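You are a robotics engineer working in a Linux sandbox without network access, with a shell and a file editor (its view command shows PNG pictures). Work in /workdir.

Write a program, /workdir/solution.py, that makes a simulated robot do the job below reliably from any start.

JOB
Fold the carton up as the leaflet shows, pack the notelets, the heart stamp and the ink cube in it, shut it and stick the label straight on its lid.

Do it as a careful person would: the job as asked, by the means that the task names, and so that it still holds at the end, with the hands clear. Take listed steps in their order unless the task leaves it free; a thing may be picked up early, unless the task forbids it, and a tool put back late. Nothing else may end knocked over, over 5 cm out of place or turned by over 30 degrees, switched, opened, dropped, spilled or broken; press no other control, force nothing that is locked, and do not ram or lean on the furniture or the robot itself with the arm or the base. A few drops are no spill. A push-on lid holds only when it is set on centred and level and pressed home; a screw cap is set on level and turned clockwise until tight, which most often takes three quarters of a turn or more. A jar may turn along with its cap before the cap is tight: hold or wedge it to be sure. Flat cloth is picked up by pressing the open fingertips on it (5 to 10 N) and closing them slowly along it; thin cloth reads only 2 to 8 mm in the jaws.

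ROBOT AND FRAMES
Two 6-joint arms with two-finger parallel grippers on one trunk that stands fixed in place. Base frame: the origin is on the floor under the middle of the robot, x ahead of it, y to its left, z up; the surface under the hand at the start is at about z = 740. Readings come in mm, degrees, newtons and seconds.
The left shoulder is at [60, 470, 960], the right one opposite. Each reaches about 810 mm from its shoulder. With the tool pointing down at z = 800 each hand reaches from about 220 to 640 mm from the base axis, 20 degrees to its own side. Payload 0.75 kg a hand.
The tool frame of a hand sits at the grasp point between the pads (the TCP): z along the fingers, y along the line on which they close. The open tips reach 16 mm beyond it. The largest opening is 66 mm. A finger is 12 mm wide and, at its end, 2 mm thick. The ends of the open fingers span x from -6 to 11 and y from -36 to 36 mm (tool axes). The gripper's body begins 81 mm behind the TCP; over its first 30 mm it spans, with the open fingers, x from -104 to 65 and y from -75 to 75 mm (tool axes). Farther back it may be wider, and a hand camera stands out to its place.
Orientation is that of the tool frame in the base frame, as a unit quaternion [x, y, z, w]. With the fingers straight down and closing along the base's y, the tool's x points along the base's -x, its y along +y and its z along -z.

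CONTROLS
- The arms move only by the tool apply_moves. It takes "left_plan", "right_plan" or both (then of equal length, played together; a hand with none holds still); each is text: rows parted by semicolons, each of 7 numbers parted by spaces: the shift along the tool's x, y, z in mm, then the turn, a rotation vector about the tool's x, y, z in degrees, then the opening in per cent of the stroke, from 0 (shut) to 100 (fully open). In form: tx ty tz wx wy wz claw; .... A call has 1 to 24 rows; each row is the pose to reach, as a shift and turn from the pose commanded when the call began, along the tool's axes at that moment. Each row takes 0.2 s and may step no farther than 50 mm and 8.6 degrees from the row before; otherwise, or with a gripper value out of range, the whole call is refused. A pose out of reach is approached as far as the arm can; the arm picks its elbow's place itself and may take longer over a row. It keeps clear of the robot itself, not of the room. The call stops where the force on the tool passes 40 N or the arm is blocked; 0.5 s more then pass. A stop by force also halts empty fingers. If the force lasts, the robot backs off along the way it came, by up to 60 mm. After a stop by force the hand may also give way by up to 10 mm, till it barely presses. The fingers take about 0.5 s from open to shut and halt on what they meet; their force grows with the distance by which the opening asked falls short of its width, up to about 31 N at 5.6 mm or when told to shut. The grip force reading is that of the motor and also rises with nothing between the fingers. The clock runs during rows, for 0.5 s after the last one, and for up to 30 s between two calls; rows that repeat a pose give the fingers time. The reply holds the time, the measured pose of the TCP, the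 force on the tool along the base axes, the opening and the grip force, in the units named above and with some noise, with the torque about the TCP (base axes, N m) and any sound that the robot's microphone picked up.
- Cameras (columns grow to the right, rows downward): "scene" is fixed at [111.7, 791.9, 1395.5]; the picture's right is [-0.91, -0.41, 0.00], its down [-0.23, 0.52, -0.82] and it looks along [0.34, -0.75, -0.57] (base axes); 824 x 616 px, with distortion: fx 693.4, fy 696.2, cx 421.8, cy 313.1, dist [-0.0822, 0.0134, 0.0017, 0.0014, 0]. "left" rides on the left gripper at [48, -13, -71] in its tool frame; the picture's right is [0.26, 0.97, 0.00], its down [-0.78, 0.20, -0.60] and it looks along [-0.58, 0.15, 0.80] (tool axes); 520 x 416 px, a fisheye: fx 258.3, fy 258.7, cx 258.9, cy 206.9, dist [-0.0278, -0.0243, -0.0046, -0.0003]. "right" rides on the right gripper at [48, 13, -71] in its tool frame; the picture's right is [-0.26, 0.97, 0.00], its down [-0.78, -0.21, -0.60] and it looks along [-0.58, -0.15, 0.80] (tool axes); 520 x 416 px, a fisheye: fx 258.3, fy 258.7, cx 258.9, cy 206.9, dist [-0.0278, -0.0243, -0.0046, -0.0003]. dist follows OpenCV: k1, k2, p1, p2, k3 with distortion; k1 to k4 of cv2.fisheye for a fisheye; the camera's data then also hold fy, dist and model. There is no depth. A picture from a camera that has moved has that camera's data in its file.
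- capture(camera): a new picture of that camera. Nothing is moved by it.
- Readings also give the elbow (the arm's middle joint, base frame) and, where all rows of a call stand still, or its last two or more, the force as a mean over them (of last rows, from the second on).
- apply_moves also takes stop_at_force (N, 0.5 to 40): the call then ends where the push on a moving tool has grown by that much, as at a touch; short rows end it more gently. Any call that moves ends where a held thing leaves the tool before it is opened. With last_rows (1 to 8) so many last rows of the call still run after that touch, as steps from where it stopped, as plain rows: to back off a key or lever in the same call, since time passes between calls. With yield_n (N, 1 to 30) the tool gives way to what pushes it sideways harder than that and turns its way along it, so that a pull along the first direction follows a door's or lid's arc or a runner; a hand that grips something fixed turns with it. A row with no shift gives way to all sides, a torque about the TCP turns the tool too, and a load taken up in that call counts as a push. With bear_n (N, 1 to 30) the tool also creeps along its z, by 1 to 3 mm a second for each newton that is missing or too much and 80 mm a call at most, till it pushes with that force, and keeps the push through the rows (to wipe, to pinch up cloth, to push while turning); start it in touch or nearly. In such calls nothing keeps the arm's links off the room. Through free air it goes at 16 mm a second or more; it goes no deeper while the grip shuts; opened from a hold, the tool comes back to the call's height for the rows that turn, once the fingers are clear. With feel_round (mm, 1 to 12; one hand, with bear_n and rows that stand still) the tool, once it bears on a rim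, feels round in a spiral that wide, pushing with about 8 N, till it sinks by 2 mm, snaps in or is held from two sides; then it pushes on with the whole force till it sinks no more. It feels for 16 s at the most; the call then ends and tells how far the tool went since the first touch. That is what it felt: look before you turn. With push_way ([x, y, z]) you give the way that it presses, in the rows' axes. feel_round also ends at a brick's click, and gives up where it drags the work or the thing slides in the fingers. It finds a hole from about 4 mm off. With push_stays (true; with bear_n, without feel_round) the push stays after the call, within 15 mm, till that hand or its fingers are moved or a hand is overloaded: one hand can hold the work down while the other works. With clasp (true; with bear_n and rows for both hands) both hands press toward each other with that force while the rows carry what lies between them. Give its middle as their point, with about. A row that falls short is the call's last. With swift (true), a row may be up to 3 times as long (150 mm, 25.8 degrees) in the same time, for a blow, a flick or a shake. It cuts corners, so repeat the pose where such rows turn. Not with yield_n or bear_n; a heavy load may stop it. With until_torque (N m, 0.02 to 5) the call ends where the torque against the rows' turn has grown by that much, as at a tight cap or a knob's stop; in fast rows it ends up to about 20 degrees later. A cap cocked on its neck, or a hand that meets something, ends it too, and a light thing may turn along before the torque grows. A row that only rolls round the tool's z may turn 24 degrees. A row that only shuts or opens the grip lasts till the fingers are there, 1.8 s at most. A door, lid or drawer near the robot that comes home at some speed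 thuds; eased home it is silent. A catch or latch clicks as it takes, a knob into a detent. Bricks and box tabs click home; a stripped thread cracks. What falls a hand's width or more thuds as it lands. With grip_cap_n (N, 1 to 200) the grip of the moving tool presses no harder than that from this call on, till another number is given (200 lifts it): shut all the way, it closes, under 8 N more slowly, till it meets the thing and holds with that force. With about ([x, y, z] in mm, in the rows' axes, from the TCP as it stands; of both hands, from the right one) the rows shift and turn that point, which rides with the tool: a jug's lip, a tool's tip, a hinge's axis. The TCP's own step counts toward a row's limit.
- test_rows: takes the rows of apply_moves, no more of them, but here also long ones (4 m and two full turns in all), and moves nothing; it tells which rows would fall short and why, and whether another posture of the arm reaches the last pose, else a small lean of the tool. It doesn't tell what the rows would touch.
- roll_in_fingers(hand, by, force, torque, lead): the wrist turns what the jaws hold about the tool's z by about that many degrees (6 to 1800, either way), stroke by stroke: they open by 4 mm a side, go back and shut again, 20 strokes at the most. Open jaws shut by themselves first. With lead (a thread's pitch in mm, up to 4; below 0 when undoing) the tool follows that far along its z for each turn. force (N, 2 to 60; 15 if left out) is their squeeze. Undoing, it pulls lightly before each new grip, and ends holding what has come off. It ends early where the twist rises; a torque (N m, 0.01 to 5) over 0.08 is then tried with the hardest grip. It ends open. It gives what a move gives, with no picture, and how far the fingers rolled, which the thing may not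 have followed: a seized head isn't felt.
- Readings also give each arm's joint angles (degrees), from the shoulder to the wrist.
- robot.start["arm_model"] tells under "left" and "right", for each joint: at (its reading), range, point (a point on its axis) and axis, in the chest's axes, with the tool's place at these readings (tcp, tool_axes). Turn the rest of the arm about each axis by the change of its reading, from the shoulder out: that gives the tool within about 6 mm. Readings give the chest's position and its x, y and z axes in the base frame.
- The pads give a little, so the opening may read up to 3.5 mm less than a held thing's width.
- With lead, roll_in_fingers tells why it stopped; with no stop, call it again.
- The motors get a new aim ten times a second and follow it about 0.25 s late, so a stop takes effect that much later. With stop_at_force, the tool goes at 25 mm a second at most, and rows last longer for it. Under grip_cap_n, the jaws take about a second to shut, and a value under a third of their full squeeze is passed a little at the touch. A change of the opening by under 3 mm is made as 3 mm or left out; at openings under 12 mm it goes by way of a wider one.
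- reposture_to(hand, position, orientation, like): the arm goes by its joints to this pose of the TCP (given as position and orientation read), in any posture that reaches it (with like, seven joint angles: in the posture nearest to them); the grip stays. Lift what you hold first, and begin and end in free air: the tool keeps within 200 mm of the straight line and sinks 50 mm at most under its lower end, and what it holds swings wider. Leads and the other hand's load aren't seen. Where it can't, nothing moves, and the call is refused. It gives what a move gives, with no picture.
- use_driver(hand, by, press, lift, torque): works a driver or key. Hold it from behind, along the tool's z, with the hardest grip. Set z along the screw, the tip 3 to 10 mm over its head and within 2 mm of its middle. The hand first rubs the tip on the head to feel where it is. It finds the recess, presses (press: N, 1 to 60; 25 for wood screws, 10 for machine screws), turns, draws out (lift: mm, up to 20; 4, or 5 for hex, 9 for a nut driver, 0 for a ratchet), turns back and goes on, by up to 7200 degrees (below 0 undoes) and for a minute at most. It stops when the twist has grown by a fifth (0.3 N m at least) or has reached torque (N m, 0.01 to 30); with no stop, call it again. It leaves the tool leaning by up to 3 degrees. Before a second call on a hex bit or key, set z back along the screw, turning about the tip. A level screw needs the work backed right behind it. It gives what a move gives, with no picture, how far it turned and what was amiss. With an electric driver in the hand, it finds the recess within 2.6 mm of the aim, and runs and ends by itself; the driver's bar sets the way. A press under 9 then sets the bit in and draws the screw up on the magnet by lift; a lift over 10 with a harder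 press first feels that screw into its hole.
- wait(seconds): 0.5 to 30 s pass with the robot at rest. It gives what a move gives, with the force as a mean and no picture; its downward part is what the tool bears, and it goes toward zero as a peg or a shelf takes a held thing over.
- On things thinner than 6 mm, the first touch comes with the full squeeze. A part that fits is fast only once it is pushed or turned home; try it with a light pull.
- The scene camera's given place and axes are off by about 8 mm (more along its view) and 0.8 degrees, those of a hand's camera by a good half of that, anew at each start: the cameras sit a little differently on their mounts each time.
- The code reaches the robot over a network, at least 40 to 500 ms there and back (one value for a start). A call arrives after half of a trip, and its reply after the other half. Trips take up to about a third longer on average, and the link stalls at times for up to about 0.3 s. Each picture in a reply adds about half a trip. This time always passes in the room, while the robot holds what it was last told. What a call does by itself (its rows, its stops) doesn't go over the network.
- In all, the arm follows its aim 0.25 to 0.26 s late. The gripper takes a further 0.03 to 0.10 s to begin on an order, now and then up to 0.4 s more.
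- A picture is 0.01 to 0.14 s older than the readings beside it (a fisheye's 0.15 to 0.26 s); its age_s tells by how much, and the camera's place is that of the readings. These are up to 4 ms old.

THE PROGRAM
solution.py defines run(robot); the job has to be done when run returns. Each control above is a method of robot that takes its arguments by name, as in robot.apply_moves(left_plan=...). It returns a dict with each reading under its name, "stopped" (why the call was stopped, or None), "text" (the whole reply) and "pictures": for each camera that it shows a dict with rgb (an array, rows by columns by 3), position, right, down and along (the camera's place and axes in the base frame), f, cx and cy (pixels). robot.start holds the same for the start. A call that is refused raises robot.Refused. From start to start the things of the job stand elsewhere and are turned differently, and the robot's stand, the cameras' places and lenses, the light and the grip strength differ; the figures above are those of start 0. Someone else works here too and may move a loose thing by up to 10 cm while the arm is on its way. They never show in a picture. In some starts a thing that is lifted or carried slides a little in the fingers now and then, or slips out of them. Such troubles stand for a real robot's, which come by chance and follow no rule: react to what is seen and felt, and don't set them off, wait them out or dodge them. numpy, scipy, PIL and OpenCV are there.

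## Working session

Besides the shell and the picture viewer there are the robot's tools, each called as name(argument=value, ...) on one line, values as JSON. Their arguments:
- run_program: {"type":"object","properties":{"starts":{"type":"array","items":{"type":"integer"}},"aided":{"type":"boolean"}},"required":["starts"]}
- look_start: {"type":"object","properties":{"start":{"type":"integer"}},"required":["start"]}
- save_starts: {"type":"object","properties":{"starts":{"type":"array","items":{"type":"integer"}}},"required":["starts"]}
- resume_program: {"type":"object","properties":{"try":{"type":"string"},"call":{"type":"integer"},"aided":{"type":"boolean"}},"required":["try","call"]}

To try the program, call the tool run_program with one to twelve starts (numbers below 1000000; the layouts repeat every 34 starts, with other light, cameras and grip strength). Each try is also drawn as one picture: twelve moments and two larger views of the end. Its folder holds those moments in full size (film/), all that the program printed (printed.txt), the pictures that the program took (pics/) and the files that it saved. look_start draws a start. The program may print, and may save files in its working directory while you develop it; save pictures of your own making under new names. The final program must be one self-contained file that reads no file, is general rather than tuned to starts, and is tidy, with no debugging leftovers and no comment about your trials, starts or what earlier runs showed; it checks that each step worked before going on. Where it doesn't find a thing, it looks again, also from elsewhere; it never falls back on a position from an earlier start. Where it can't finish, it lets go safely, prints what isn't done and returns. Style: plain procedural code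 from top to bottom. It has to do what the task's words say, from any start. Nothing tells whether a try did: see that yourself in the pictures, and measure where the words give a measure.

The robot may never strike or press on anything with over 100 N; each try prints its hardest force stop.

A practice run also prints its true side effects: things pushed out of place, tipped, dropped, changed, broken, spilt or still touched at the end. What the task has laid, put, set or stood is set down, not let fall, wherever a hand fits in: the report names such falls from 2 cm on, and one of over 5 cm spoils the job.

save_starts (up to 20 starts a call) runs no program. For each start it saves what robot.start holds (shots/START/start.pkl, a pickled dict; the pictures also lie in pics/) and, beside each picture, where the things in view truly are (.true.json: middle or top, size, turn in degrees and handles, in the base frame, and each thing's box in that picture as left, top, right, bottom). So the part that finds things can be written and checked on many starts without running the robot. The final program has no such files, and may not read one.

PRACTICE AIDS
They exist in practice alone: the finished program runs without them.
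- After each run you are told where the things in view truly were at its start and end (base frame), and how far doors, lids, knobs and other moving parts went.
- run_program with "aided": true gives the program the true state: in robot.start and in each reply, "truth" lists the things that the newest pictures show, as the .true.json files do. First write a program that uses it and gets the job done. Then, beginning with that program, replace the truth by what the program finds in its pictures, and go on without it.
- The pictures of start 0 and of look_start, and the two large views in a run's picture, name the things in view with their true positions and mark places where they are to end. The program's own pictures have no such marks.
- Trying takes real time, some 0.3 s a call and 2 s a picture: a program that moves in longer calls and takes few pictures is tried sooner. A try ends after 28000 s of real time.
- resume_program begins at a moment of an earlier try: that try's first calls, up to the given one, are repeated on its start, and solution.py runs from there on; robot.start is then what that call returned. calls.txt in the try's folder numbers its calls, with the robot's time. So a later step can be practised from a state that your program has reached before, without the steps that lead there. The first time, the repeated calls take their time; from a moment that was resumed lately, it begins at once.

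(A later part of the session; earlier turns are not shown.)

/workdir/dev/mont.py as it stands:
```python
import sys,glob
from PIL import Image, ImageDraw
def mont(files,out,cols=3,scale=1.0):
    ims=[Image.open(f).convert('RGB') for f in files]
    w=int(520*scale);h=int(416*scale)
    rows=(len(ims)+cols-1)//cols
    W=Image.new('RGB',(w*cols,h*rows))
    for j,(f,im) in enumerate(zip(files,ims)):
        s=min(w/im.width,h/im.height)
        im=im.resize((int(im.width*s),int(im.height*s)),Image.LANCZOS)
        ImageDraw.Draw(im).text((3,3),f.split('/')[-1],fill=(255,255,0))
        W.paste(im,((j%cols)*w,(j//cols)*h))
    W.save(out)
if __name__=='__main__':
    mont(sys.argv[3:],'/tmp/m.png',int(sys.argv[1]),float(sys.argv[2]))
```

```bash
cd /workdir/f; ./lg 079_start168 376 470 | cut -c1-200
```

```text
 376 overbend, let_go, go l-128. -4.2 53.7 e 5.3 -4.2 -2.8 w20.4 g0 f 2. -0. 0. r14.6 -9. 0.9 e 3.7 -5. -5. w0.0 g17 f 1. 2. 17. 
 377 overbend, let_go, go l-164.3 1.9 94.9 e1.1 1.9 0.2 w20.4 g0 f 8. -4. -4. r14.6 -9. 0.9 e 3.7 -5. -5. w0.0 g17 f 1. 2. 18. 
 378 observe, visit, travel l-149.3 -30. 129.8 e 0.7 -0.1 -0.4 w65.7 g0 f-1. -1. -5. r14.7 -9.1 0.9 e 3.8 -5.1 -5. w0.0 g18 f 1. 2. 18. 
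 380 l q0.89 395 -9 -90 eNone lo 46/nan li 5/nan
#11 roll_side left call 380 t 662
 382 l q0.84 395 -9 -90 eNone lo 47/nan li 4/nan
 383 roll_side, travel l-166.7 -0.7 94.7 e1. 1. 1.1 w37.5 g0 f 8. -5. -3. r15.2 -7.2 0.9 e 3.6 -5.3 -5. w0.0 g17 f 0. 1. 19. 
 384 roll_side, go l-159. 0.9 41.2 e0.7 0.9 0.3 w37.5 g0 f-6. 4. 4. r15.3 -7.2 0.9 e 3.7 -5.3 -5. w0.0 g18 f 1. 2. 18. 
 385 roll_side l-70.9 3.5 25.6 e-1.5 3.5 2.9 w21.9 g5 f-8. 10. 7. r15.4 -7.1 0.8 e 3.8 -5.2 -5.1 w0.0 g17 f 1. 2. 18. 
 386 roll_side, latch, go l-70.9 3.9 27. e-1.4 3.9 6. w18.0 g12 f-4. 6. 11. r15.5 -7. 0.8 e 4. -5.1 -5.1 w0.0 g17 f 1. 2. 19. 
 387 roll_side, latch l-70.9 4.8 31.9 e-0.2 4.8 8.9 w11.7 g0 f-4. 7. 0. r15.6 -7.1 1.4 e 4. -5.2 -4.5 w0.0 g18 f-2. -2. 3. 
 NOTE 387 stopped stopped in row 4 (left hand): the held thing left the tool; the commanded pose is now the measured one
 388 roll_side, latch, restate l-70.5 5.3 31.7 e0.2 5.3 8.7 w12.0 g0 f 5. -5. -2. r15.8 -7. 1.7 e 4.2 -5.1 -4.2 w0.0 g18 f-2. -2. 3. 
 389 roll_side, latch, restate l-70.5 5.3 31.7 e0.2 5.3 8.7 w12.0 g0 f 5. -5. -1. r15.3 -6.9 1.2 e 3.7 -5. -4.7 w0.0 g17 f 4. 5. 19. 
 390 roll_side, latch l-72.6 4.7 28.9 e-0.3 4.7 3.9 w8.1 g0 f 9. -10. -5. r15.4 -6.9 1.2 e 3.8 -5.1 -4.7 w0.0 g17 f 4. 6. 18. 
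 391 roll_side, latch l-73.8 4.5 28.9 e-0.2 4.5 1.9 w5.4 g1 f 8. -9. -6. r15.4 -6.9 1.2 e 3.8 -5.1 -4.7 w0.0 g17 f 4. 4. 18. 
 392 roll_side, latch l-75.3 4.4 28. e-1.5 -0.1 -0.9 w3.6 g0 f 7. -9. -4. r15.4 -6.9 1.2 e 3.8 -5.1 -4.7 w0.0 g17 f 4. 5. 19. 
 393 roll_side, latch l-77.5 0.3 14.8 e -3.7 -4.2 -11.1 w2.1 g18 f 9. -9. 10. r15. -7.7 1.1 e 3.4 -5.8 -4.8 w0.0 g17 f-1. -1. 18. 
 394 roll_side, latch l-78.1 0.6 14.9 e-4.3 -3.9 -8. w3.3 g1 f 0. -1. 15. r15.1 -7.6 1. e 3.5 -5.7 -4.9 w0.0 g17 f 0. -1. 16. 
 395 roll_side, latch l-78.1 0.6 14.5 e-4.3 -3.9 -5.4 w3.3 g1 f-3. 2. 18. r15.1 -7.6 1. e 3.5 -5.7 -4.9 w0.0 g17 f 0. -0. 16. 
 396 roll_side, latch l-77.2 0.7 14.1 e-3.4 -3.7 -2.8 w3.0 g1 f-0. 1. 19. r15.1 -7.7 1. e 3.5 -5.8 -4.9 w0.0 g18 f 0. -0. 16. 
 397 roll_side, latch l-76.6 1.1 12.6 e-2.8 -3.4 -1.3 w3.3 g2 f 0. -1. 20. r15.2 -7.6 0.9 e 3.7 -5.7 -5. w0.0 g17 f-1. 0. 17. 
 398 roll_side, latch, press l-76.1 1.1 14.1 e0.5 0. 1.5 w3.0 g0 f 1. -1. 6. r15.2 -7.8 1. e 3.6 -5.9 -4.9 w0.0 g18 f 0. -0. 18. 
 399 roll_side, latch, go l-71. 1.2 20.6 e-1.5 1.2 -0.4 w15.0 g1 f-2. 3. -4. r15.2 -7.9 1. e 3.6 -6. -4.9 w0.0 g17 f-1. 1. 18. 
 400 roll_side, latch l-71.4 2.5 23.6 e-0.7 2.5 0.6 w12.3 g1 f 5. -6. -6. r15.2 -7.9 1. e 3.6 -6. -4.9 w0.0 g17 f 1. 0. 17. 
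 401 roll_side, latch l-73. 3.1 26.7 e-0.7 3.1 1.7 w9.0 g0 f 8. -11. -6. r15.4 -7.8 1. e 3.8 -5.9 -4.9 w0.0 g17 f 1. 0. 18. 
 402 roll_side, latch l-74.9 2.8 28.4 e-1.3 2.8 1.4 w5.7 g0 f 6. -7. -6. r15.4 -7.8 1. e 3.8 -5.9 -4.9 w0.0 g17 f-0. 0. 17. 
 403 roll_side, latch l-76.8 2.4 27.6 e-1.9 -0.4 -0.8 w3.3 g0 f 8. -9. -3. r15.4 -7.8 1. e 3.8 -5.9 -4.9 w0.0 g17 f 0. 1. 17. 
 404 roll_side, latch l-79.7 -0.9 15. e -4.8 -3.6 -10.4 w4.2 g2 f-2. 1. 9. r15. -8.2 1. e 3.4 -6.3 -4.9 w0.0 g17 f-0. 2. 17. 
 405 roll_side, latch l-79.3 -0.8 14.9 e-4.4 -3.5 -7.5 w3.9 g2 f 1. -2. 14. r15. -8.2 1. e 3.4 -6.3 -4.9 w0.0 g18 f-0. 2. 16. 
 406 roll_side, latch l-78.6 -0.3 14.8 e-3.7 -3.1 -4.6 w3.6 g1 f 1. -2. 17. r15. -8.2 0.9 e 3.4 -6.3 -5. w0.0 g18 f 1. 2. 17. 
 407 roll_side, latch l-77.8 0.3 14.2 e-2.9 -2.5 -2.2 w3.0 g1 f-1. 0. 20. r15. -8.1 0.9 e 3.4 -6.2 -5. w0.0 g17 f 0. 2. 16. 
 408 roll_side, latch l-77.4 0.3 13.1 e-2.5 -2.4 -0.3 w3.3 g1 f-3. 2. 22. r15.1 -8.1 0.9 e 3.5 -6.2 -5. w0.0 g17 f 1. 1. 17. 
 409 roll_side, latch, press l-77.3 0.4 14.1 e0.1 0.1 1. w3.0 g0 f-2. 2. 4. r15.1 -8.2 0.9 e 3.5 -6.3 -5. w0.0 g17 f 0. 1. 18. 
 410 roll_side, latch, go l-71.2 0.8 20.6 e-1.7 0.8 -0.4 w15.0 g0 f-4. 5. -2. r15.1 -8.1 1. e 3.5 -6.2 -4.9 w0.0 g17 f 0. 1. 17. 
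 411 roll_side, latch l-71.4 2.4 23.1 e-0.7 2.4 0.1 w12.3 g0 f 8. -9. -6. r15.1 -8.1 1. e 3.5 -6.2 -4.9 w0.0 g17 f 1. 1. 18. 
 412 roll_side, latch l-72.8 3.1 26.8 e-0.5 3.1 1.8 w9.0 g0 f 9. -9. -5. r15.2 -8.1 1. e 3.6 -6.2 -4.9 w0.0 g17 f-0. 0. 18. 
 413 roll_side, latch l-74.8 2.9 29. e-1.2 2.9 2. w5.4 g1 f 8. -11. -5. r15.2 -8.1 1. e 3.6 -6.2 -4.9 w0.0 g18 f 0. 0. 17. 
 414 roll_side, latch l-77.5 2.1 27.4 e-2.7 -0.8 -1.6 w3.6 g0 f 7. -8. -4. r15.2 -8.1 1. e 3.6 -6.2 -4.9 w0.0 g17 f 1. 2. 18. 
 415 roll_side, latch l-80.2 -2.7 14.8 e -5.4 -5.6 -11.2 w3.9 g2 f-0. 2. 9. r14.4 -9.3 1. e 2.8 -7.4 -4.9 w0.0 g17 f 2. 3. 18. 
 416 roll_side, latch l-79.8 -2.5 14.6 e-5. -5.5 -8.4 w3.3 g1 f-4. 4. 14. r14.3 -9.4 1. e 2.7 -7.5 -4.9 w0.0 g18 f 0. 2. 18. 
 417 roll_side, latch l-79.4 -2.4 14.5 e-4.6 -5.4 -5.5 w3.3 g1 f-4. 5. 19. r14.3 -9.3 0.9 e 2.7 -7.4 -5. w0.0 g18 f 1. 2. 17. 
 418 roll_side, latch l-78.6 -1.7 13.7 e-3.8 -4.6 -3.3 w3.0 g1 f-5. 6. 22. r14.3 -9.3 0.9 e 2.7 -7.4 -5. w0.0 g18 f 2. 3. 18. 
 419 roll_side, latch l-78.1 -1.7 13.1 e-3.3 -4.6 -0.9 w3.6 g2 f-5. 7. 23. r14.4 -9.3 0.9 e 2.8 -7.4 -5. w0.0 g17 f 0. 3. 17. 
 420 roll_side, latch, press l-77.7 -1.5 14. e0.4 0.2 0.9 w3.3 g1 f-3. 3. 5. r14.4 -9.3 0.9 e 2.8 -7.4 -5. w0.0 g17 f-1. 1. 19. 
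 421 roll_side l-76.9 -0.6 14.1 e1.2 1.1 1. w40.5 g0 f 3. -2. 1. r14.4 -9.4 1. e 2.8 -7.5 -4.9 w0.0 g18 f-1. 2. 18. 
 422 roll_side, go l-76.9 -8.9 63.5 e-0.3 -0.8 -5.1 w40.5 g0 f 0. 0. -6. r14.4 -9.3 1. e 2.8 -7.5 -4.9 w0.0 g17 f 0. 1. 17. 
 423 observe, visit, travel l-149.2 -28.5 130.9 e0.8 1.4 0.7 w66.0 g0 f 9. -8. -1. r14.4 -9.4 1. e 2.8 -7.6 -4.9 w0.0 g17 f 1. 2. 17. 
 426 observe, visit, travel r14.5 -9.4 1. e 2.9 -7.6 -4.9 w0.0 g17 f 1. 1. 19. 
 428 l q0.86 395 -4 -88 eNone lo 47/nan li -40/nan
 429 roll_side, travel l-167.5 -1.5 96.7 e-0.6 0.3 1.2 w38.1 g0 f 8. -4. -3. r19.5 -9.5 1. e 2.7 -7.6 -4.9 w0.0 g17 f 0. 1. 17. 
 430 roll_side, go l-159.3 -0.1 43.6 e-0.3 -0.1 0.9 w38.1 g0 f-4. 4. 4. r19.6 -9.5 1. e 2.8 -7.6 -4.9 w0.0 g18 f 1. 0. 18. 
 431 roll_side l-67.3 -0.8 23.7 e 2. -0.8 1. w19.8 g1 f-7. 8. 2. r19.6 -9.5 1. e 2.8 -7.6 -4.9 w0.0 g17 f 0. 1. 18. 
 432 roll_side, latch, go l-67.7 -1. 22.6 e 1.8 -1. 1.6 w15.0 g1 f-6. 8. 2. r19.6 -9.5 1. e 2.8 -7.6 -4.9 w0.0 g17 f-0. 1. 18. 
 433 roll_side, latch l-67.7 0.7 26.7 e3. 0.7 3.7 w12.9 g1 f 7. -12. -4. r19.7 -9.4 1. e 2.9 -7.5 -4.9 w0.0 g17 f-0. 3. 18. 
 434 roll_side, latch l-69.6 0.4 27.5 e2.7 0.4 2.5 w8.4 g1 f-4. 5. 0. r19.8 -9.4 1.5 e 3. -7.5 -4.4 w0.0 g18 f-1. -2. 3. 
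 NOTE 434 stopped stopped in row 4 (left hand): the held thing left the tool; the commanded pose is now the measured one
 435 roll_side, latch, restate l-70.7 -0.9 27.3 e 1.6 -0.9 2.3 w8.4 g1 f 2. -2. -5. r18.9 -9.9 1.7 e 2.1 -8. -4.2 w0.0 g18 f-2. -1. 1. 
 436 roll_side, latch, restate l-70.5 -0.8 27.5 e 1.8 -0.8 2.5 w8.4 g2 f 4. -6. -5. r19.1 -9.8 1.1 e 2.3 -7.9 -4.8 w0.0 g17 f 3. 3. 18. 
 437 roll_side, latch l-71.6 -0.1 27.7 e 2. -0.1 0.7 w6.0 g4 f 4. -6. -6. r19.2 -9.7 1.1 e 2.4 -7.8 -4.8 w0.0 g18 f 2. 3. 20. 
 438 roll_side, latch l-71.7 -0.3 27.8 e-0.1 -0.1 0.1 w5.4 g11 f 7. -9. -2. r19.2 -9.7 1.1 e 2.4 -7.8 -4.8 w0.0 g18 f 2. 2. 20. 
 439 roll_side, latch l-71.6 -1.8 22.6 e-0. -1.6 -2.2 w5.7 g12 f 4. -6. 13. r19.1 -9.7 1. e 2.3 -7.8 -4.9 w0.0 g17 f 2. 3. 18. 
 440 roll_side, latch l-72. -2.8 17.5 e-0.4 -2.7 -4.3 w5.7 g12 f 3. -4. 14. r19.1 -9.7 1. e 2.3 -7.8 -4.9 w0.0 g17 f 1. 3. 20. 
 441 roll_side, latch l-71.9 -3.6 14.2 e-0.3 -3.5 -4.5 w5.7 g12 f 2. -4. 14. r19.1 -9.7 1. e 2.3 -7.8 -4.9 w0.0 g18 f 2. 3. 18. 
 442 roll_side, latch l-71.8 -4.1 11.6 e-0.2 -3.9 -4.2 w5.7 g12 f 2. -5. 13. r19. -9.6 1. e 2.3 -7.7 -4.9 w0.0 g18 f 2. 4. 18. 
 443 roll_side, latch l-71.8 -4.5 6.9 e-0.2 -4.4 -5.9 w5.7 g12 f 1. -4. 14. r19. -9.6 1. e 2.3 -7.7 -4.9 w0.0 g18 f 2. 2. 19. 
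 444 roll_side, latch, press l-71.7 -4.6 6.7 e 0. -0.1 -0.2 w5.7 g11 f-3. 2. 0. r19. -9.7 1. e 2.2 -7.8 -4.9 w0.0 g17 f 1. -0. 20. 
 445 roll_side, latch, go l-68.8 -2.5 17.6 e 0.7 -2.5 -3.4 w15.6 g0 f-0. 0. -6. r19. -9.7 1.1 e 2.2 -7.8 -4.8 w0.0 g17 f 1. 2. 20. 
 446 roll_side, latch l-68.9 0.2 23.4 e1.8 0.2 0.4 w12.3 g2 f 6. -7. -7. r19. -9.7 1.1 e 2.2 -7.8 -4.8 w0.0 g18 f 1. 2. 18. 
 447 roll_side, latch l-70.2 -0.9 27. e 2.1 -0.9 2. w9.6 g0 f 5. -8. -5. r19.1 -9.6 1.1 e 2.4 -7.7 -4.8 w0.0 g17 f 1. 2. 19. 
 448 roll_side, latch l-71.8 -0.8 27.3 e 1.8 -0.8 0.3 w5.4 g13 f-3. 5. -1. r19.1 -9.6 1.6 e 2.3 -7.7 -4.3 w0.0 g18 f-2. -2. 3. 
 NOTE 448 stopped stopped in row 4 (left hand): the held thing left the tool; the commanded pose is now the measured one
 449 roll_side, latch, restate l-72.3 -1.1 27.4 e 1.3 -1.1 0.4 w5.4 g13 f 6. -9. -6. r18.7 -9.9 1.7 e 1.9 -8. -4.2 w0.0 g18 f-1. 0. 1. 
 450 roll_side, latch, restate l-72. -1.1 27.5 e 1.6 -1.1 0.5 w5.4 g13 f 7. -10. -8. r18.5 -9.5 1. e 1.7 -7.6 -4.9 w0.0 g18 f 2. 4. 18. 
 451 roll_side, latch l-72.1 -1.9 27.1 e-0.1 -0.8 -0.4 w5.4 g9 f 2. -3. -1. r18.4 -9.9 0.8 e 1.6 -8. -5.1 w0.0 g17 f 2. 4. 18. 
 452 roll_side, latch l-72.3 -4. 17.6 e-0.3 -3. -6.9 w5.4 g11 f 4. -6. 13. r18.3 -9.8 0.8 e 1.5 -7.9 -5.1 w0.0 g17 f 2. 5. 18. 
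 453 roll_side, latch l-72.3 -4.1 17.4 e-0.3 -3.1 -4.1 w5.4 g12 f 3. -5. 13. r18.3 -9.8 0.8 e 1.5 -7.9 -5.1 w0.0 g17 f 2. 4. 18. 
 454 roll_side, latch l-72.4 -4.6 13.2 e-0.3 -3.5 -5.3 w5.7 g12 f 2. -4. 15. r18.3 -9.9 0.8 e 1.5 -8. -5.1 w0.0 g17 f 2. 4. 17. 
 455 roll_side, latch l-72.5 -4.8 10.1 e-0.4 -3.7 -5.4 w5.7 g13 f 2. -4. 14. r18.3 -9.9 0.8 e 1.5 -8. -5.1 w0.0 g17 f 2. 4. 17. 
 456 roll_side, latch l-72.4 -4.9 6.8 e-0.4 -3.9 -5.7 w5.7 g12 f 2. -4. 15. r18.3 -9.9 0.8 e 1.5 -8. -5.1 w0.0 g17 f 2. 3. 18. 
 457 roll_side, latch, press l-72.4 -4.9 6.6 e-0. -0. -0.2 w5.7 g12 f 5. -4. 1. r18.3 -9.9 0.8 e 1.5 -8. -5.1 w0.0 g17 f 1. 2. 18. 
 458 roll_side, latch, go l-68.9 -2. 17.1 e 0.6 -2. -3.9 w15.6 g0 f 0. -1. -6. r 18.4 -10. 0.8 e 1.6 -8.1 -5.1 w0.0 g18 f 1. 3. 19. 
 459 roll_side, latch l-69.3 1.5 24.2 e1.4 1.5 1.2 w12.3 g1 f 7. -9. -7. r 18.4 -10. 0.8 e 1.6 -8.1 -5.1 w0.0 g17 f 2. 2. 18. 
 460 roll_side, latch l-71.3 1.3 27.1 e1. 1.3 2.1 w9.6 g1 f 5. -6. -6. r 18.6 -10. 0.8 e 1.8 -8.1 -5.1 w0.0 g17 f 0. 3. 18. 
 461 roll_side, latch l-72.2 0.9 27.4 e1.4 0.9 0.4 w5.4 g15 f-4. 6. -1. r18.6 -9.9 1.3 e 1.8 -8. -4.6 w0.0 g17 f-2. -2. 4. 
 NOTE 461 stopped stopped in row 4 (left hand): the held thing left the tool; the commanded pose is now the measured one
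 462 roll_side, latch, restate l-72.8 0.5 27.4 e0.8 0.5 0.4 w5.4 g14 f 3. -4. -7. r 18.1 -10.3 1.8 e 1.3 -8.5 -4.1 w0.0 g17 f-1. -1. 2. 
 463 roll_side, latch, restate l-72.6 0.1 27.6 e1. 0.1 0.6 w5.4 g15 f 3. -4. -10. r 17.8 -10.7 1.4 e 1. -8.8 -4.5 w0.0 g18 f 3. 5. 17. 
 464 roll_side, latch l-72.9 -0.3 27.7 e-0.2 -0.4 0.1 w5.4 g9 f 6. -7. -1. r 17.9 -10.9 1.3 e 1.1 -9. -4.6 w0.0 g18 f 3. 5. 17. 
 465 roll_side, latch l-73.2 -1.8 20.2 e-0.5 -1.9 -4.4 w5.4 g11 f 2. -3. 13. r 17.7 -10.8 1.2 e 0.9 -8.9 -4.7 w0.0 g17 f 2. 5. 18. 
 466 roll_side, latch l-72.9 -2.5 16.5 e-0.3 -2.6 -5.1 w5.7 g12 f 1. -4. 14. r 17.7 -10.8 1.2 e 0.9 -8.9 -4.7 w0.0 g17 f 3. 6. 16. 
 467 roll_side, latch l-73. -3. 12.5 e-0.3 -3.1 -6.1 w5.7 g12 f 2. -4. 14. r 17.7 -10.8 1.2 e 0.9 -8.9 -4.7 w0.0 g18 f 4. 5. 17. 
 468 roll_side, latch l-72.9 -3.3 10.2 e-0.2 -3.4 -5.4 w5.7 g12 f 2. -3. 14. r 17.7 -10.8 1.2 e 0.9 -8.9 -4.7 w0.0 g17 f 2. 4. 16. 
 469 roll_side, latch l-73. -3.2 7.4 e-0.3 -3.3 -5.3 w5.7 g12 f 4. -6. 14. r 17.8 -10.8 1.2 e 1. -8.9 -4.7 w0.0 g17 f 2. 5. 18. 
 470 roll_side, latch, press l-73. -3.3 7.2 e-0. -0.2 -0.1 w5.7 g12 f-3. 4. 0. r 17.8 -10.9 1.2 e 1. -9. -4.7 w0.0 g18 f 2. 3. 18. 
```

```bash
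cd /workdir/runs/079_start168; grep -n "" calls.txt | sed -n '383,388p;424,429p' | cut -c1-150; ls pics | awk -F_ '$1>=395 && $1<=470' | grep png | tr '\n' ' '; grep -E "^ \[|^#|Trouble|drag \[" log.txt | sed -n '/^#5/,$p' | head -70; grep -n "SIZE = " -A2 /workdir/f/d.py
```

```text
383:383 666.0 s apply_moves
384:384 667.4 s apply_moves
385:385 671.8 s apply_moves
386:386 673.5 s apply_moves
387:387 675.0 s apply_moves
388:388 675.8 s reposture_to
424:424 723.3 s wait
425:425 723.4 s capture
426:426 727.7 s apply_moves
427:427 728.8 s wait
428:428 728.8 s capture
429:429 732.5 s apply_moves
397_left.png 403_left.png 415_left.png 427_left.png 429_left.png #5 fold_flap left front ear call 195 t 330
   drag [ 402.   -9. -117.] -> [428.   8. -90.] l:wall cost 4
 [201] r q0.87 [ 402   -9 -117] eNone 
 [212] l q0.82 [430  11 -91] eNone 
 [215] l q0.86 [430  11 -91] eNone 
 [220] l q0.85 [429  11 -91] eNone lfe -14/nan
 [233] l q0.88 [429  11 -91] eNone lfe 84/nan
#6 fold_flap left back ear call 233 t 395
 [235] l q0.87 [429  11 -91] eNone lbe -15/nan
 [247] l q0.85 [427  11 -90] eNone lbe 85/nan
#7 fold_flap right front ear call 247 t 423
 [253] r q0.89 [427   9 -90] eNone 
 [258] r q0.87 [427  10 -90] eNone rfe -10/nan
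 [271] r q0.90 [427  11 -89] eNone rfe 82/nan
#8 fold_flap right back ear call 271 t 467
   drag [427.  11. -89.] -> [404.  -8. -90.] l:wall cost 4
 [277] r q0.92 [427  11 -89] eNone 
 [288] l q0.90 [402  -9 -91] eNone 
 [292] r q0.90 [402 -11 -90] eNone 
 [297] r q0.90 [402 -11 -90] eNone rbe -6/nan
 [308] r q0.95 [403 -11 -90] eNone rbe 85/nan
#9 raise_side right call 308 t 526
 [315] r q0.98 [403 -11 -90] eNone 
 [321] r q0.90 [402  -9 -90] eNone ro 3/nan ri -3/nan
 [332] r q0.86 [401  -8 -89] eNone ro 2/nan ri 9/nan
 [344] r q0.82 [401  -7 -92] eNone ro 46/nan ri 1/nan
#10 raise_side left call 344 t 592
 [351] l q0.88 [400  -6 -91] eNone 
 [357] l q0.91 [398 -10 -91] eNone lo 2/nan li -3/nan
 [368] l q0.88 [398 -10 -92] eNone lo -2/nan li 17/nan
 [380] l q0.89 [395  -9 -90] eNone lo 46/nan li 5/nan
#11 roll_side left call 380 t 662
 [382] l q0.84 [395  -9 -90] eNone lo 47/nan li 4/nan
 [428] l q0.86 [395  -4 -88] eNone lo 47/nan li -40/nan
 [475] l q0.83 [391  -4 -88] eNone lo 50/nan li 45/nan
Trouble: the left inner wall does not click home
 [527] l q0.91 [392  -3 -88] eNone lo 50/nan li 52/nan
 [531] l q0.89 [392  -3 -88] eNone lo 50/nan li 53/nan
 [537] l q0.90 [390  -5 -88] eNone lo 50/nan li 47/nan
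 [582] l q0.90 [388  -6 -88] eNone lo 50/nan li 46/nan
 [629] l q0.89 [388  -6 -88] eNone lo 49/nan li 48/nan
Trouble: the left inner wall does not click home
 [681] l q0.91 [388  -3 -88] eNone lo 50/nan li 54/nan
   drag [388.  -3. -88.] -> [428.  -8. -90.] l:outer r:outer cost 1
 [684] r q0.92 [388  -6 -88] eNone lo 51/nan li 56/nan
Trouble: stopped in row 4 (left hand): the force on the tool passed its limit at 40 N (the readings are from after the stop); the commanded pose is now the measured one
 [702] l q0.83 [416 -23 -91] eNone lo 49/nan li 54/nan
   drag [416. -23. -91.] -> [428. -24. -91.] l:outer r:outer cost 3
 [705] r q0.83 [416 -26 -91] eNone lo 50/nan li 50/nan
 [721] l q0.83 [434 -35 -92] eNone lo 48/nan li 54/nan
 [725] l q0.90 [434 -35 -92] eNone lo 49/nan li 55/nan
 [731] l q0.90 [432 -38 -92] eNone lo 48/nan li 50/nan
 [778] l q0.88 [430 -38 -92] eNone lo 49/nan li 48/nan
 [825] l q0.87 [427 -36 -91] eNone lo 50/nan li 46/nan
Trouble: the left inner wall does not click home
 [873] l q0.81 [420 -25 -86] eNone lo 62/nan li 44/nan
   drag [420. -25. -86.] -> [452.  -8. -90.] l:outer r:outer cost 0
 [876] r q0.87 [420 -27 -86] eNone lo 56/nan li 52/nan
Trouble: stopped in row 6 (left hand): the force on the tool passed its limit at 40 N (the readings are from after the stop); the commanded pose is now the measured one
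15:SIZE = {'notelets': (36, 56, 18), 'heart stamp': (30, 30, 22), 'ink cube': (34, 34, 19), 'label': (48, 70, 0.5)}
16-ALIKE = {'notelets': 0.75, 'heart stamp': 0.8, 'ink cube': 0.64, 'label': 0.72}   # the likeness that tells a thing from others
17-BOARD, FEEDER = (140, 300, 6), (120, 118, 75)
```

```bash
cd /workdir/runs/079_start168; ls pics | grep png | awk -F_ '$1>=340 && $1<=700' | tr '\n' ' '; python3 /workdir/dev/mont.py 3 1.2 pics/397_left.png pics/403_left.png pics/415_left.png pics/427_left.png pics/429_left.png $(ls pics/*_left.png | awk -F'[/_]' '$2>440' | head -1)
```

```text
351_right.png 359_right.png 365_right.png 377_right.png 389_right.png 397_left.png 403_left.png 415_left.png 427_left.png 429_left.png 474_left.png 477_left.png 526_left.png 580_left.png 584_left.png 590_left.png 636_left.png 685_left.png 
```

View /tmp/m.png

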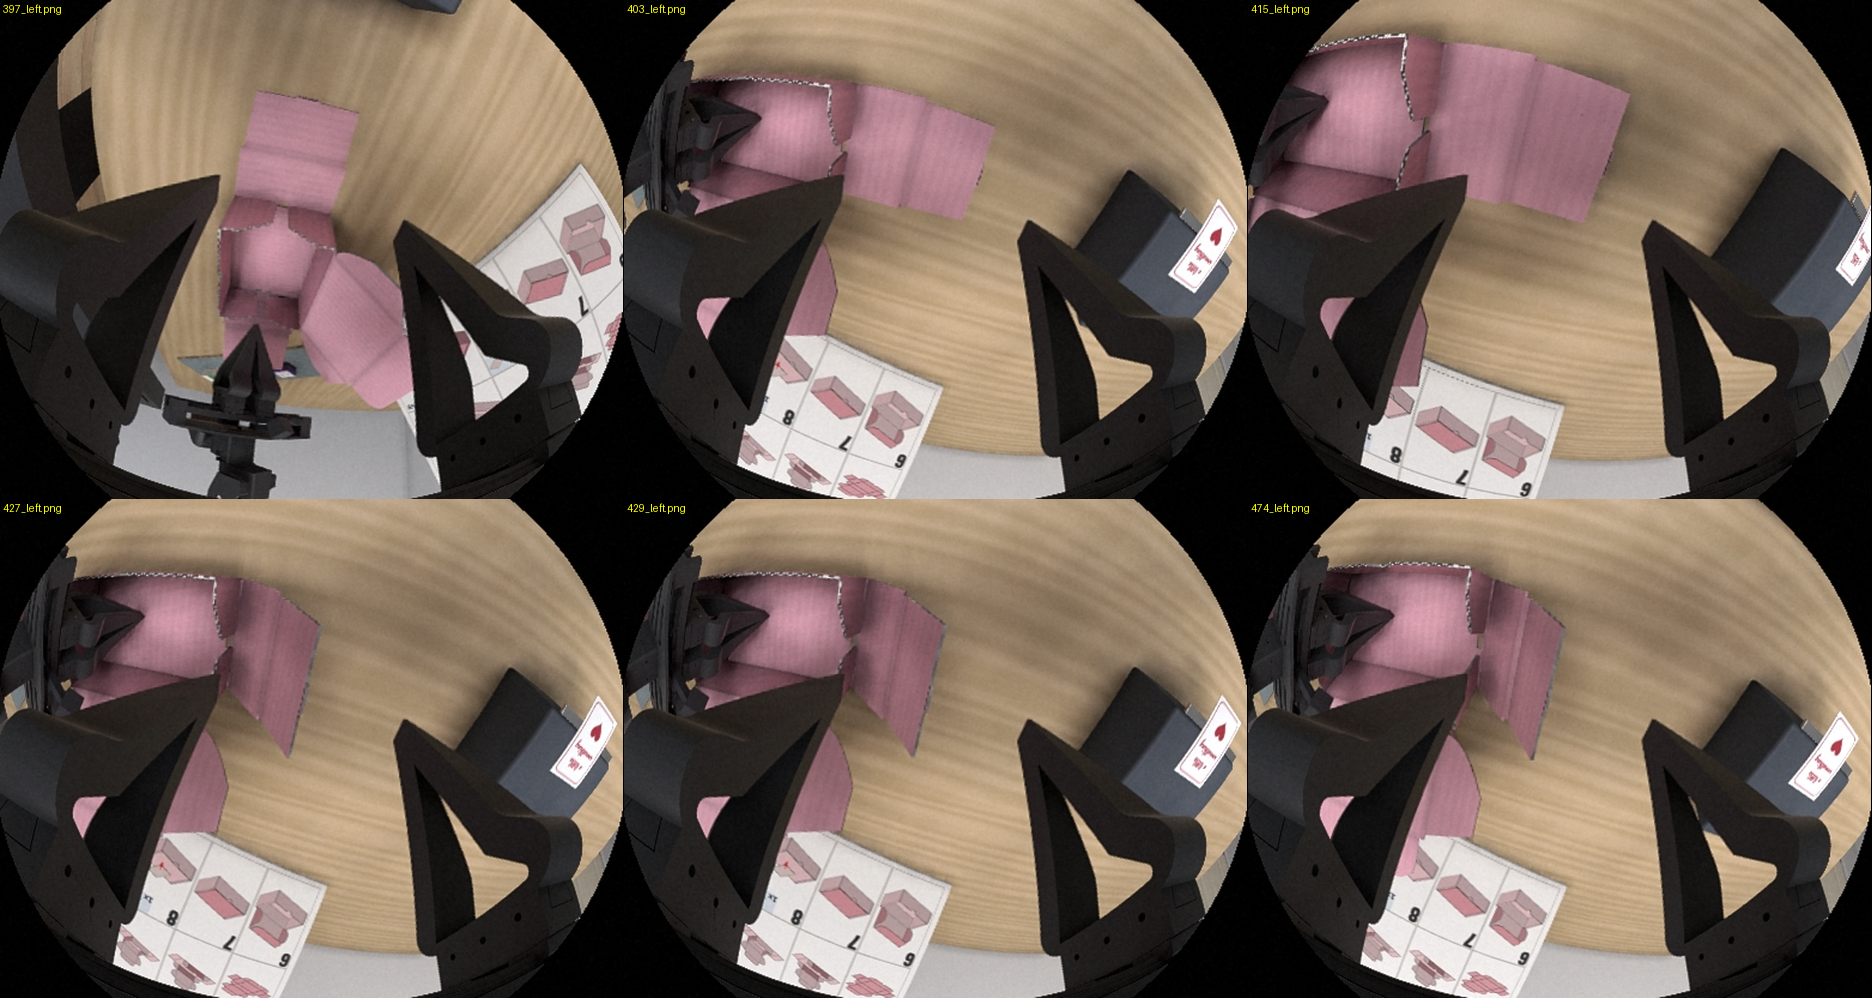

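```bash
cd /workdir/runs/079_start168; python3 - <<'E'
from PIL import Image
fs=['429','474','477','526','580','636']
W=Image.new('RGB',(3*660,2*660))
for i,f in enumerate(fs):
    im=Image.open('pics/%s_left.png'%f).convert('RGB')
    b=(40,30,300,290) if f not in('477','580') else (130,100,390,360)
    W.paste(im.crop(b).resize((660,660),Image.LANCZOS),(i%3*660,i//3*660))
W.save('/tmp/m.png')
E
cd ../../f; for n in 160 162 165; do a=$(grep "^#11" ../runs/079_start$n/log.txt | awk '{print $5}'); ./lg 079_start$n $((a+3)) $((a+17)) | cut -c1-90; done
```

```text
 363 roll_side, travel l-172.2 -1.4 92.8 e-3.3 0.2 0.6 w37.8 g0 f 7. -4. -4. r16.8 -8.3 3.
 364 roll_side, go l-159.8 1.4 40.5 e1.2 1.4 1. w37.8 g0 f-6. 3. 4. r16.8 -8.3 3.1 e 2.2 -
 365 roll_side l-68.1 2.8 25.1 e1.3 2.8 2.4 w17.5 g1 f-4. 6. 4. r16.9 -8.3 3.1 e 2.3 -2.8 
 366 roll_side, latch, go l-69.3 3. 23.8 e0.2 3. 2.8 w14.1 g5 f-5. 8. 4. r16.9 -8.3 3.1 e 
 367 roll_side, latch l-70.6 2.8 24.2 e0.1 2.8 1.2 w12.8 g8 f 5. -6. -9. r17.2 -8.5 3.1 e 
 368 roll_side, latch l-73.7 2.4 25.5 e-1.4 2.4 0.5 w12.7 g0 f-3. 4. 0. r16.7 -8.9 2.8 e 2
 NOTE 368 stopped stopped in row 4 (left hand): the held thing left the tool; the commande
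 369 roll_side, latch, restate l-74.5 1.4 25.5 e-2.2 1.4 0.5 w9.5 g0 f 2. -2. -5. r16.7 -8
 370 roll_side, latch, restate l-74.3 1.5 25.9 e-2. 1.5 0.9 w9.5 g0 f 2. -2. -6. r17.2 -8.
 371 roll_side, latch l-73.5 2.1 27.4 e0.1 2.1 0.4 w6.2 g4 f 9. -11. -3. r17.2 -8.5 3.1 e 
 372 roll_side, latch l-73.6 1.7 27.4 e-0.1 -0.4 0. w5.6 g18 f 6. -8. -0. r17.2 -8.6 3.1 e
 373 roll_side, latch l-74. 1.7 26.1 e-0.4 -0.4 1.7 w5.8 g18 f 1. -2. 22. r17.2 -8.5 3. e 
 NOTE 373 heard click
 374 roll_side, latch, press l-73.8 1.6 26.1 e 0.2 -0.1 -0. w5.7 g18 f 4. -5. 4. r17.2 -8.
 375 roll_side l-74.3 1.2 26. e-0.3 -0.5 -0.1 w39.7 g0 f-4. 4. 0. r17.3 -8.6 3.1 e 2.6 -3.
 376 roll_side, go l-74.7 -6.1 78. e-0.1 0.4 -2.4 w39.7 g0 f 1. -2. -6. r17.3 -8.6 3.1 e 2
 377 observe, visit, travel l-152.9 -30.7 130.1 e-3. -0.9 -0. w65.7 g0 f 7. -6. -2. r17.3 
 386 roll_side, travel l-170. -1.1 93.6 e-0.4 0.5 1.8 w38.1 g0 f 7. -4. -4. r18.1 -9. 1.8 
 387 roll_side, go l-161.7 1.9 41.9 e-0. 1.9 3. w38.1 g0 f-5. 4. 3. r18.1 -9. 1.8 e 4.5 -5
 388 roll_side l-66.8 0.7 24.8 e2.6 0.7 2.1 w19.0 g0 f-6. 6. 3. r18.2 -9. 1.8 e 4.6 -5.8 -
 389 roll_side, latch, go l-66.9 0.7 23.7 e2.6 0.7 2.7 w15.0 g1 f-6. 8. 3. r18.2 -9. 1.8 e
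 390 roll_side, latch l-68.6 0.6 24. e2.1 0.6 1. w12.5 g4 f 7. -10. -8. r18.2 -9.1 1.8 e 4
 391 roll_side, latch l-70.4 1.2 28.2 e1.9 1.2 3.2 w8.2 g0 f 3. -5. -1. r18.5 -8.9 2.1 e 4
 NOTE 391 stopped stopped in row 4 (left hand): the held thing left the tool; the commande
 392 roll_side, latch, restate l-71.1 0.8 28.1 e1.2 0.8 3.1 w8.2 g0 f 3. -2. -5. r18.3 -8.
 393 roll_side, latch, restate l-71. 2.2 28.7 e1.3 2.2 3.7 w8.2 g0 f 8. -9. -4. r18.1 -8.7
 394 roll_side, latch l-71.3 1.8 29. e2.3 1.8 2. w6.1 g5 f 4. -4. -2. r18.1 -9. 1.9 e 4.5 
 395 roll_side, latch l-71.7 1.3 29. e-0.4 -0.4 0. w5.8 g15 f 2. -2. -2. r18. -9.1 1.9 e 4
 396 roll_side, latch l-71.6 1.5 27.4 e-0.3 -0.3 1.3 w5.9 g15 f 4. -5. 17. r18. -9. 1.8 e 
 NOTE 396 heard click
 397 roll_side, latch, press l-71.7 1.3 26.6 e-0.1 -0.2 -0.8 w5.8 g15 f 3. -6. -0. r18. -9
 398 roll_side l-71.8 1. 26.7 e-0.2 -0.5 -0.7 w39.8 g0 f-3. 4. -0. r18.1 -9.1 1.8 e 4.5 -5
 399 roll_side, go l-72.9 -6.4 79.1 e-0.5 0.6 -2. w39.8 g0 f-0. 1. -5. r18.1 -9.1 1.8 e 4.
 400 observe, visit, travel l-148.4 -27.1 131.3 e1.6 2.7 1.1 w65.8 g0 f 8. -8. -1. r18.1 -
 372 roll_side, travel l-169.8 0.3 94.2 e-0.3 1.9 2.8 w38.1 g0 f 7. -5. -4. r 16.9 -11. 2.
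 373 roll_side, go l-159.6 1.8 39. e1.9 1.8 0.3 w38.1 g0 f-4. 4. 3. r 16.9 -11. 2.3 e 4.5 
 374 roll_side l-66.9 1.3 24.5 e2.5 1.3 1.8 w19.4 g1 f-5. 6. 2. r 17.2 -11. 2.3 e 4.8 -5.3
 375 roll_side, latch, go l-69. 1.2 23.6 e0.5 1.2 2.6 w13.9 g4 f-6. 9. 3. r 17.2 -11. 2.3 
 376 roll_side, latch l-71.1 1.8 25.3 e-0.4 1.8 2.3 w11.8 g0 f 2. -2. 1. r 17.3 -10.8 2.6 
 NOTE 376 stopped stopped in row 4 (left hand): the held thing left the tool; the commande
 377 roll_side, latch, restate l-70.5 1.2 26.2 e0.2 1.2 3.2 w12.0 g1 f-0. 0. -5. r 17.2 -1
 378 roll_side, latch, restate l-70.5 1.2 26.5 e0.2 1.2 3.5 w12.0 g1 f-0. 1. 0. r 17.3 -10
 379 roll_side, latch l-72.1 1.1 28.1 e0.2 1.1 3.1 w8.5 g0 f 6. -11. -5. r 17.3 -10.7 2.3 
 380 roll_side, latch l-72.8 1.2 28.2 e0.8 1.2 1.2 w5.4 g30 f-2. 4. 0. r 17. -10.6 2.7 e 4
 NOTE 380 stopped stopped in row 4 (left hand): the held thing left the tool; the commande
 381 roll_side, latch, restate l-73.4 0.4 28.7 e0.2 0.4 1.7 w5.3 g30 f 1. -1. -7. r 16.5 -
 382 roll_side, latch, restate l-73.2 0.2 28.9 e0.4 0.2 1.9 w5.3 g30 f 4. -6. -8. r 16.6 -
 383 roll_side, latch l-73.6 -0.5 28.6 e-0.4 -0.7 -0.3 w5.6 g18 f 3. -4. -2. r 16.5 -11.3 
 384 roll_side, latch l-73.6 -0.7 28.1 e-0.4 -1. 2.2 w5.6 g18 f 0. -0. 19. r 16.5 -11. 2. 
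 385 roll_side, latch l-73.4 -0.7 26.6 e-0.1 -0.9 3.7 w5.8 g19 f-1. 1. 22. r 16.5 -11. 2. 
 NOTE 385 heard click
 386 roll_side, latch, press l-73.4 -0.6 26.7 e-0.1 0.1 0.1 w5.8 g19 f-1. 2. -0. r 16.5 -1
```

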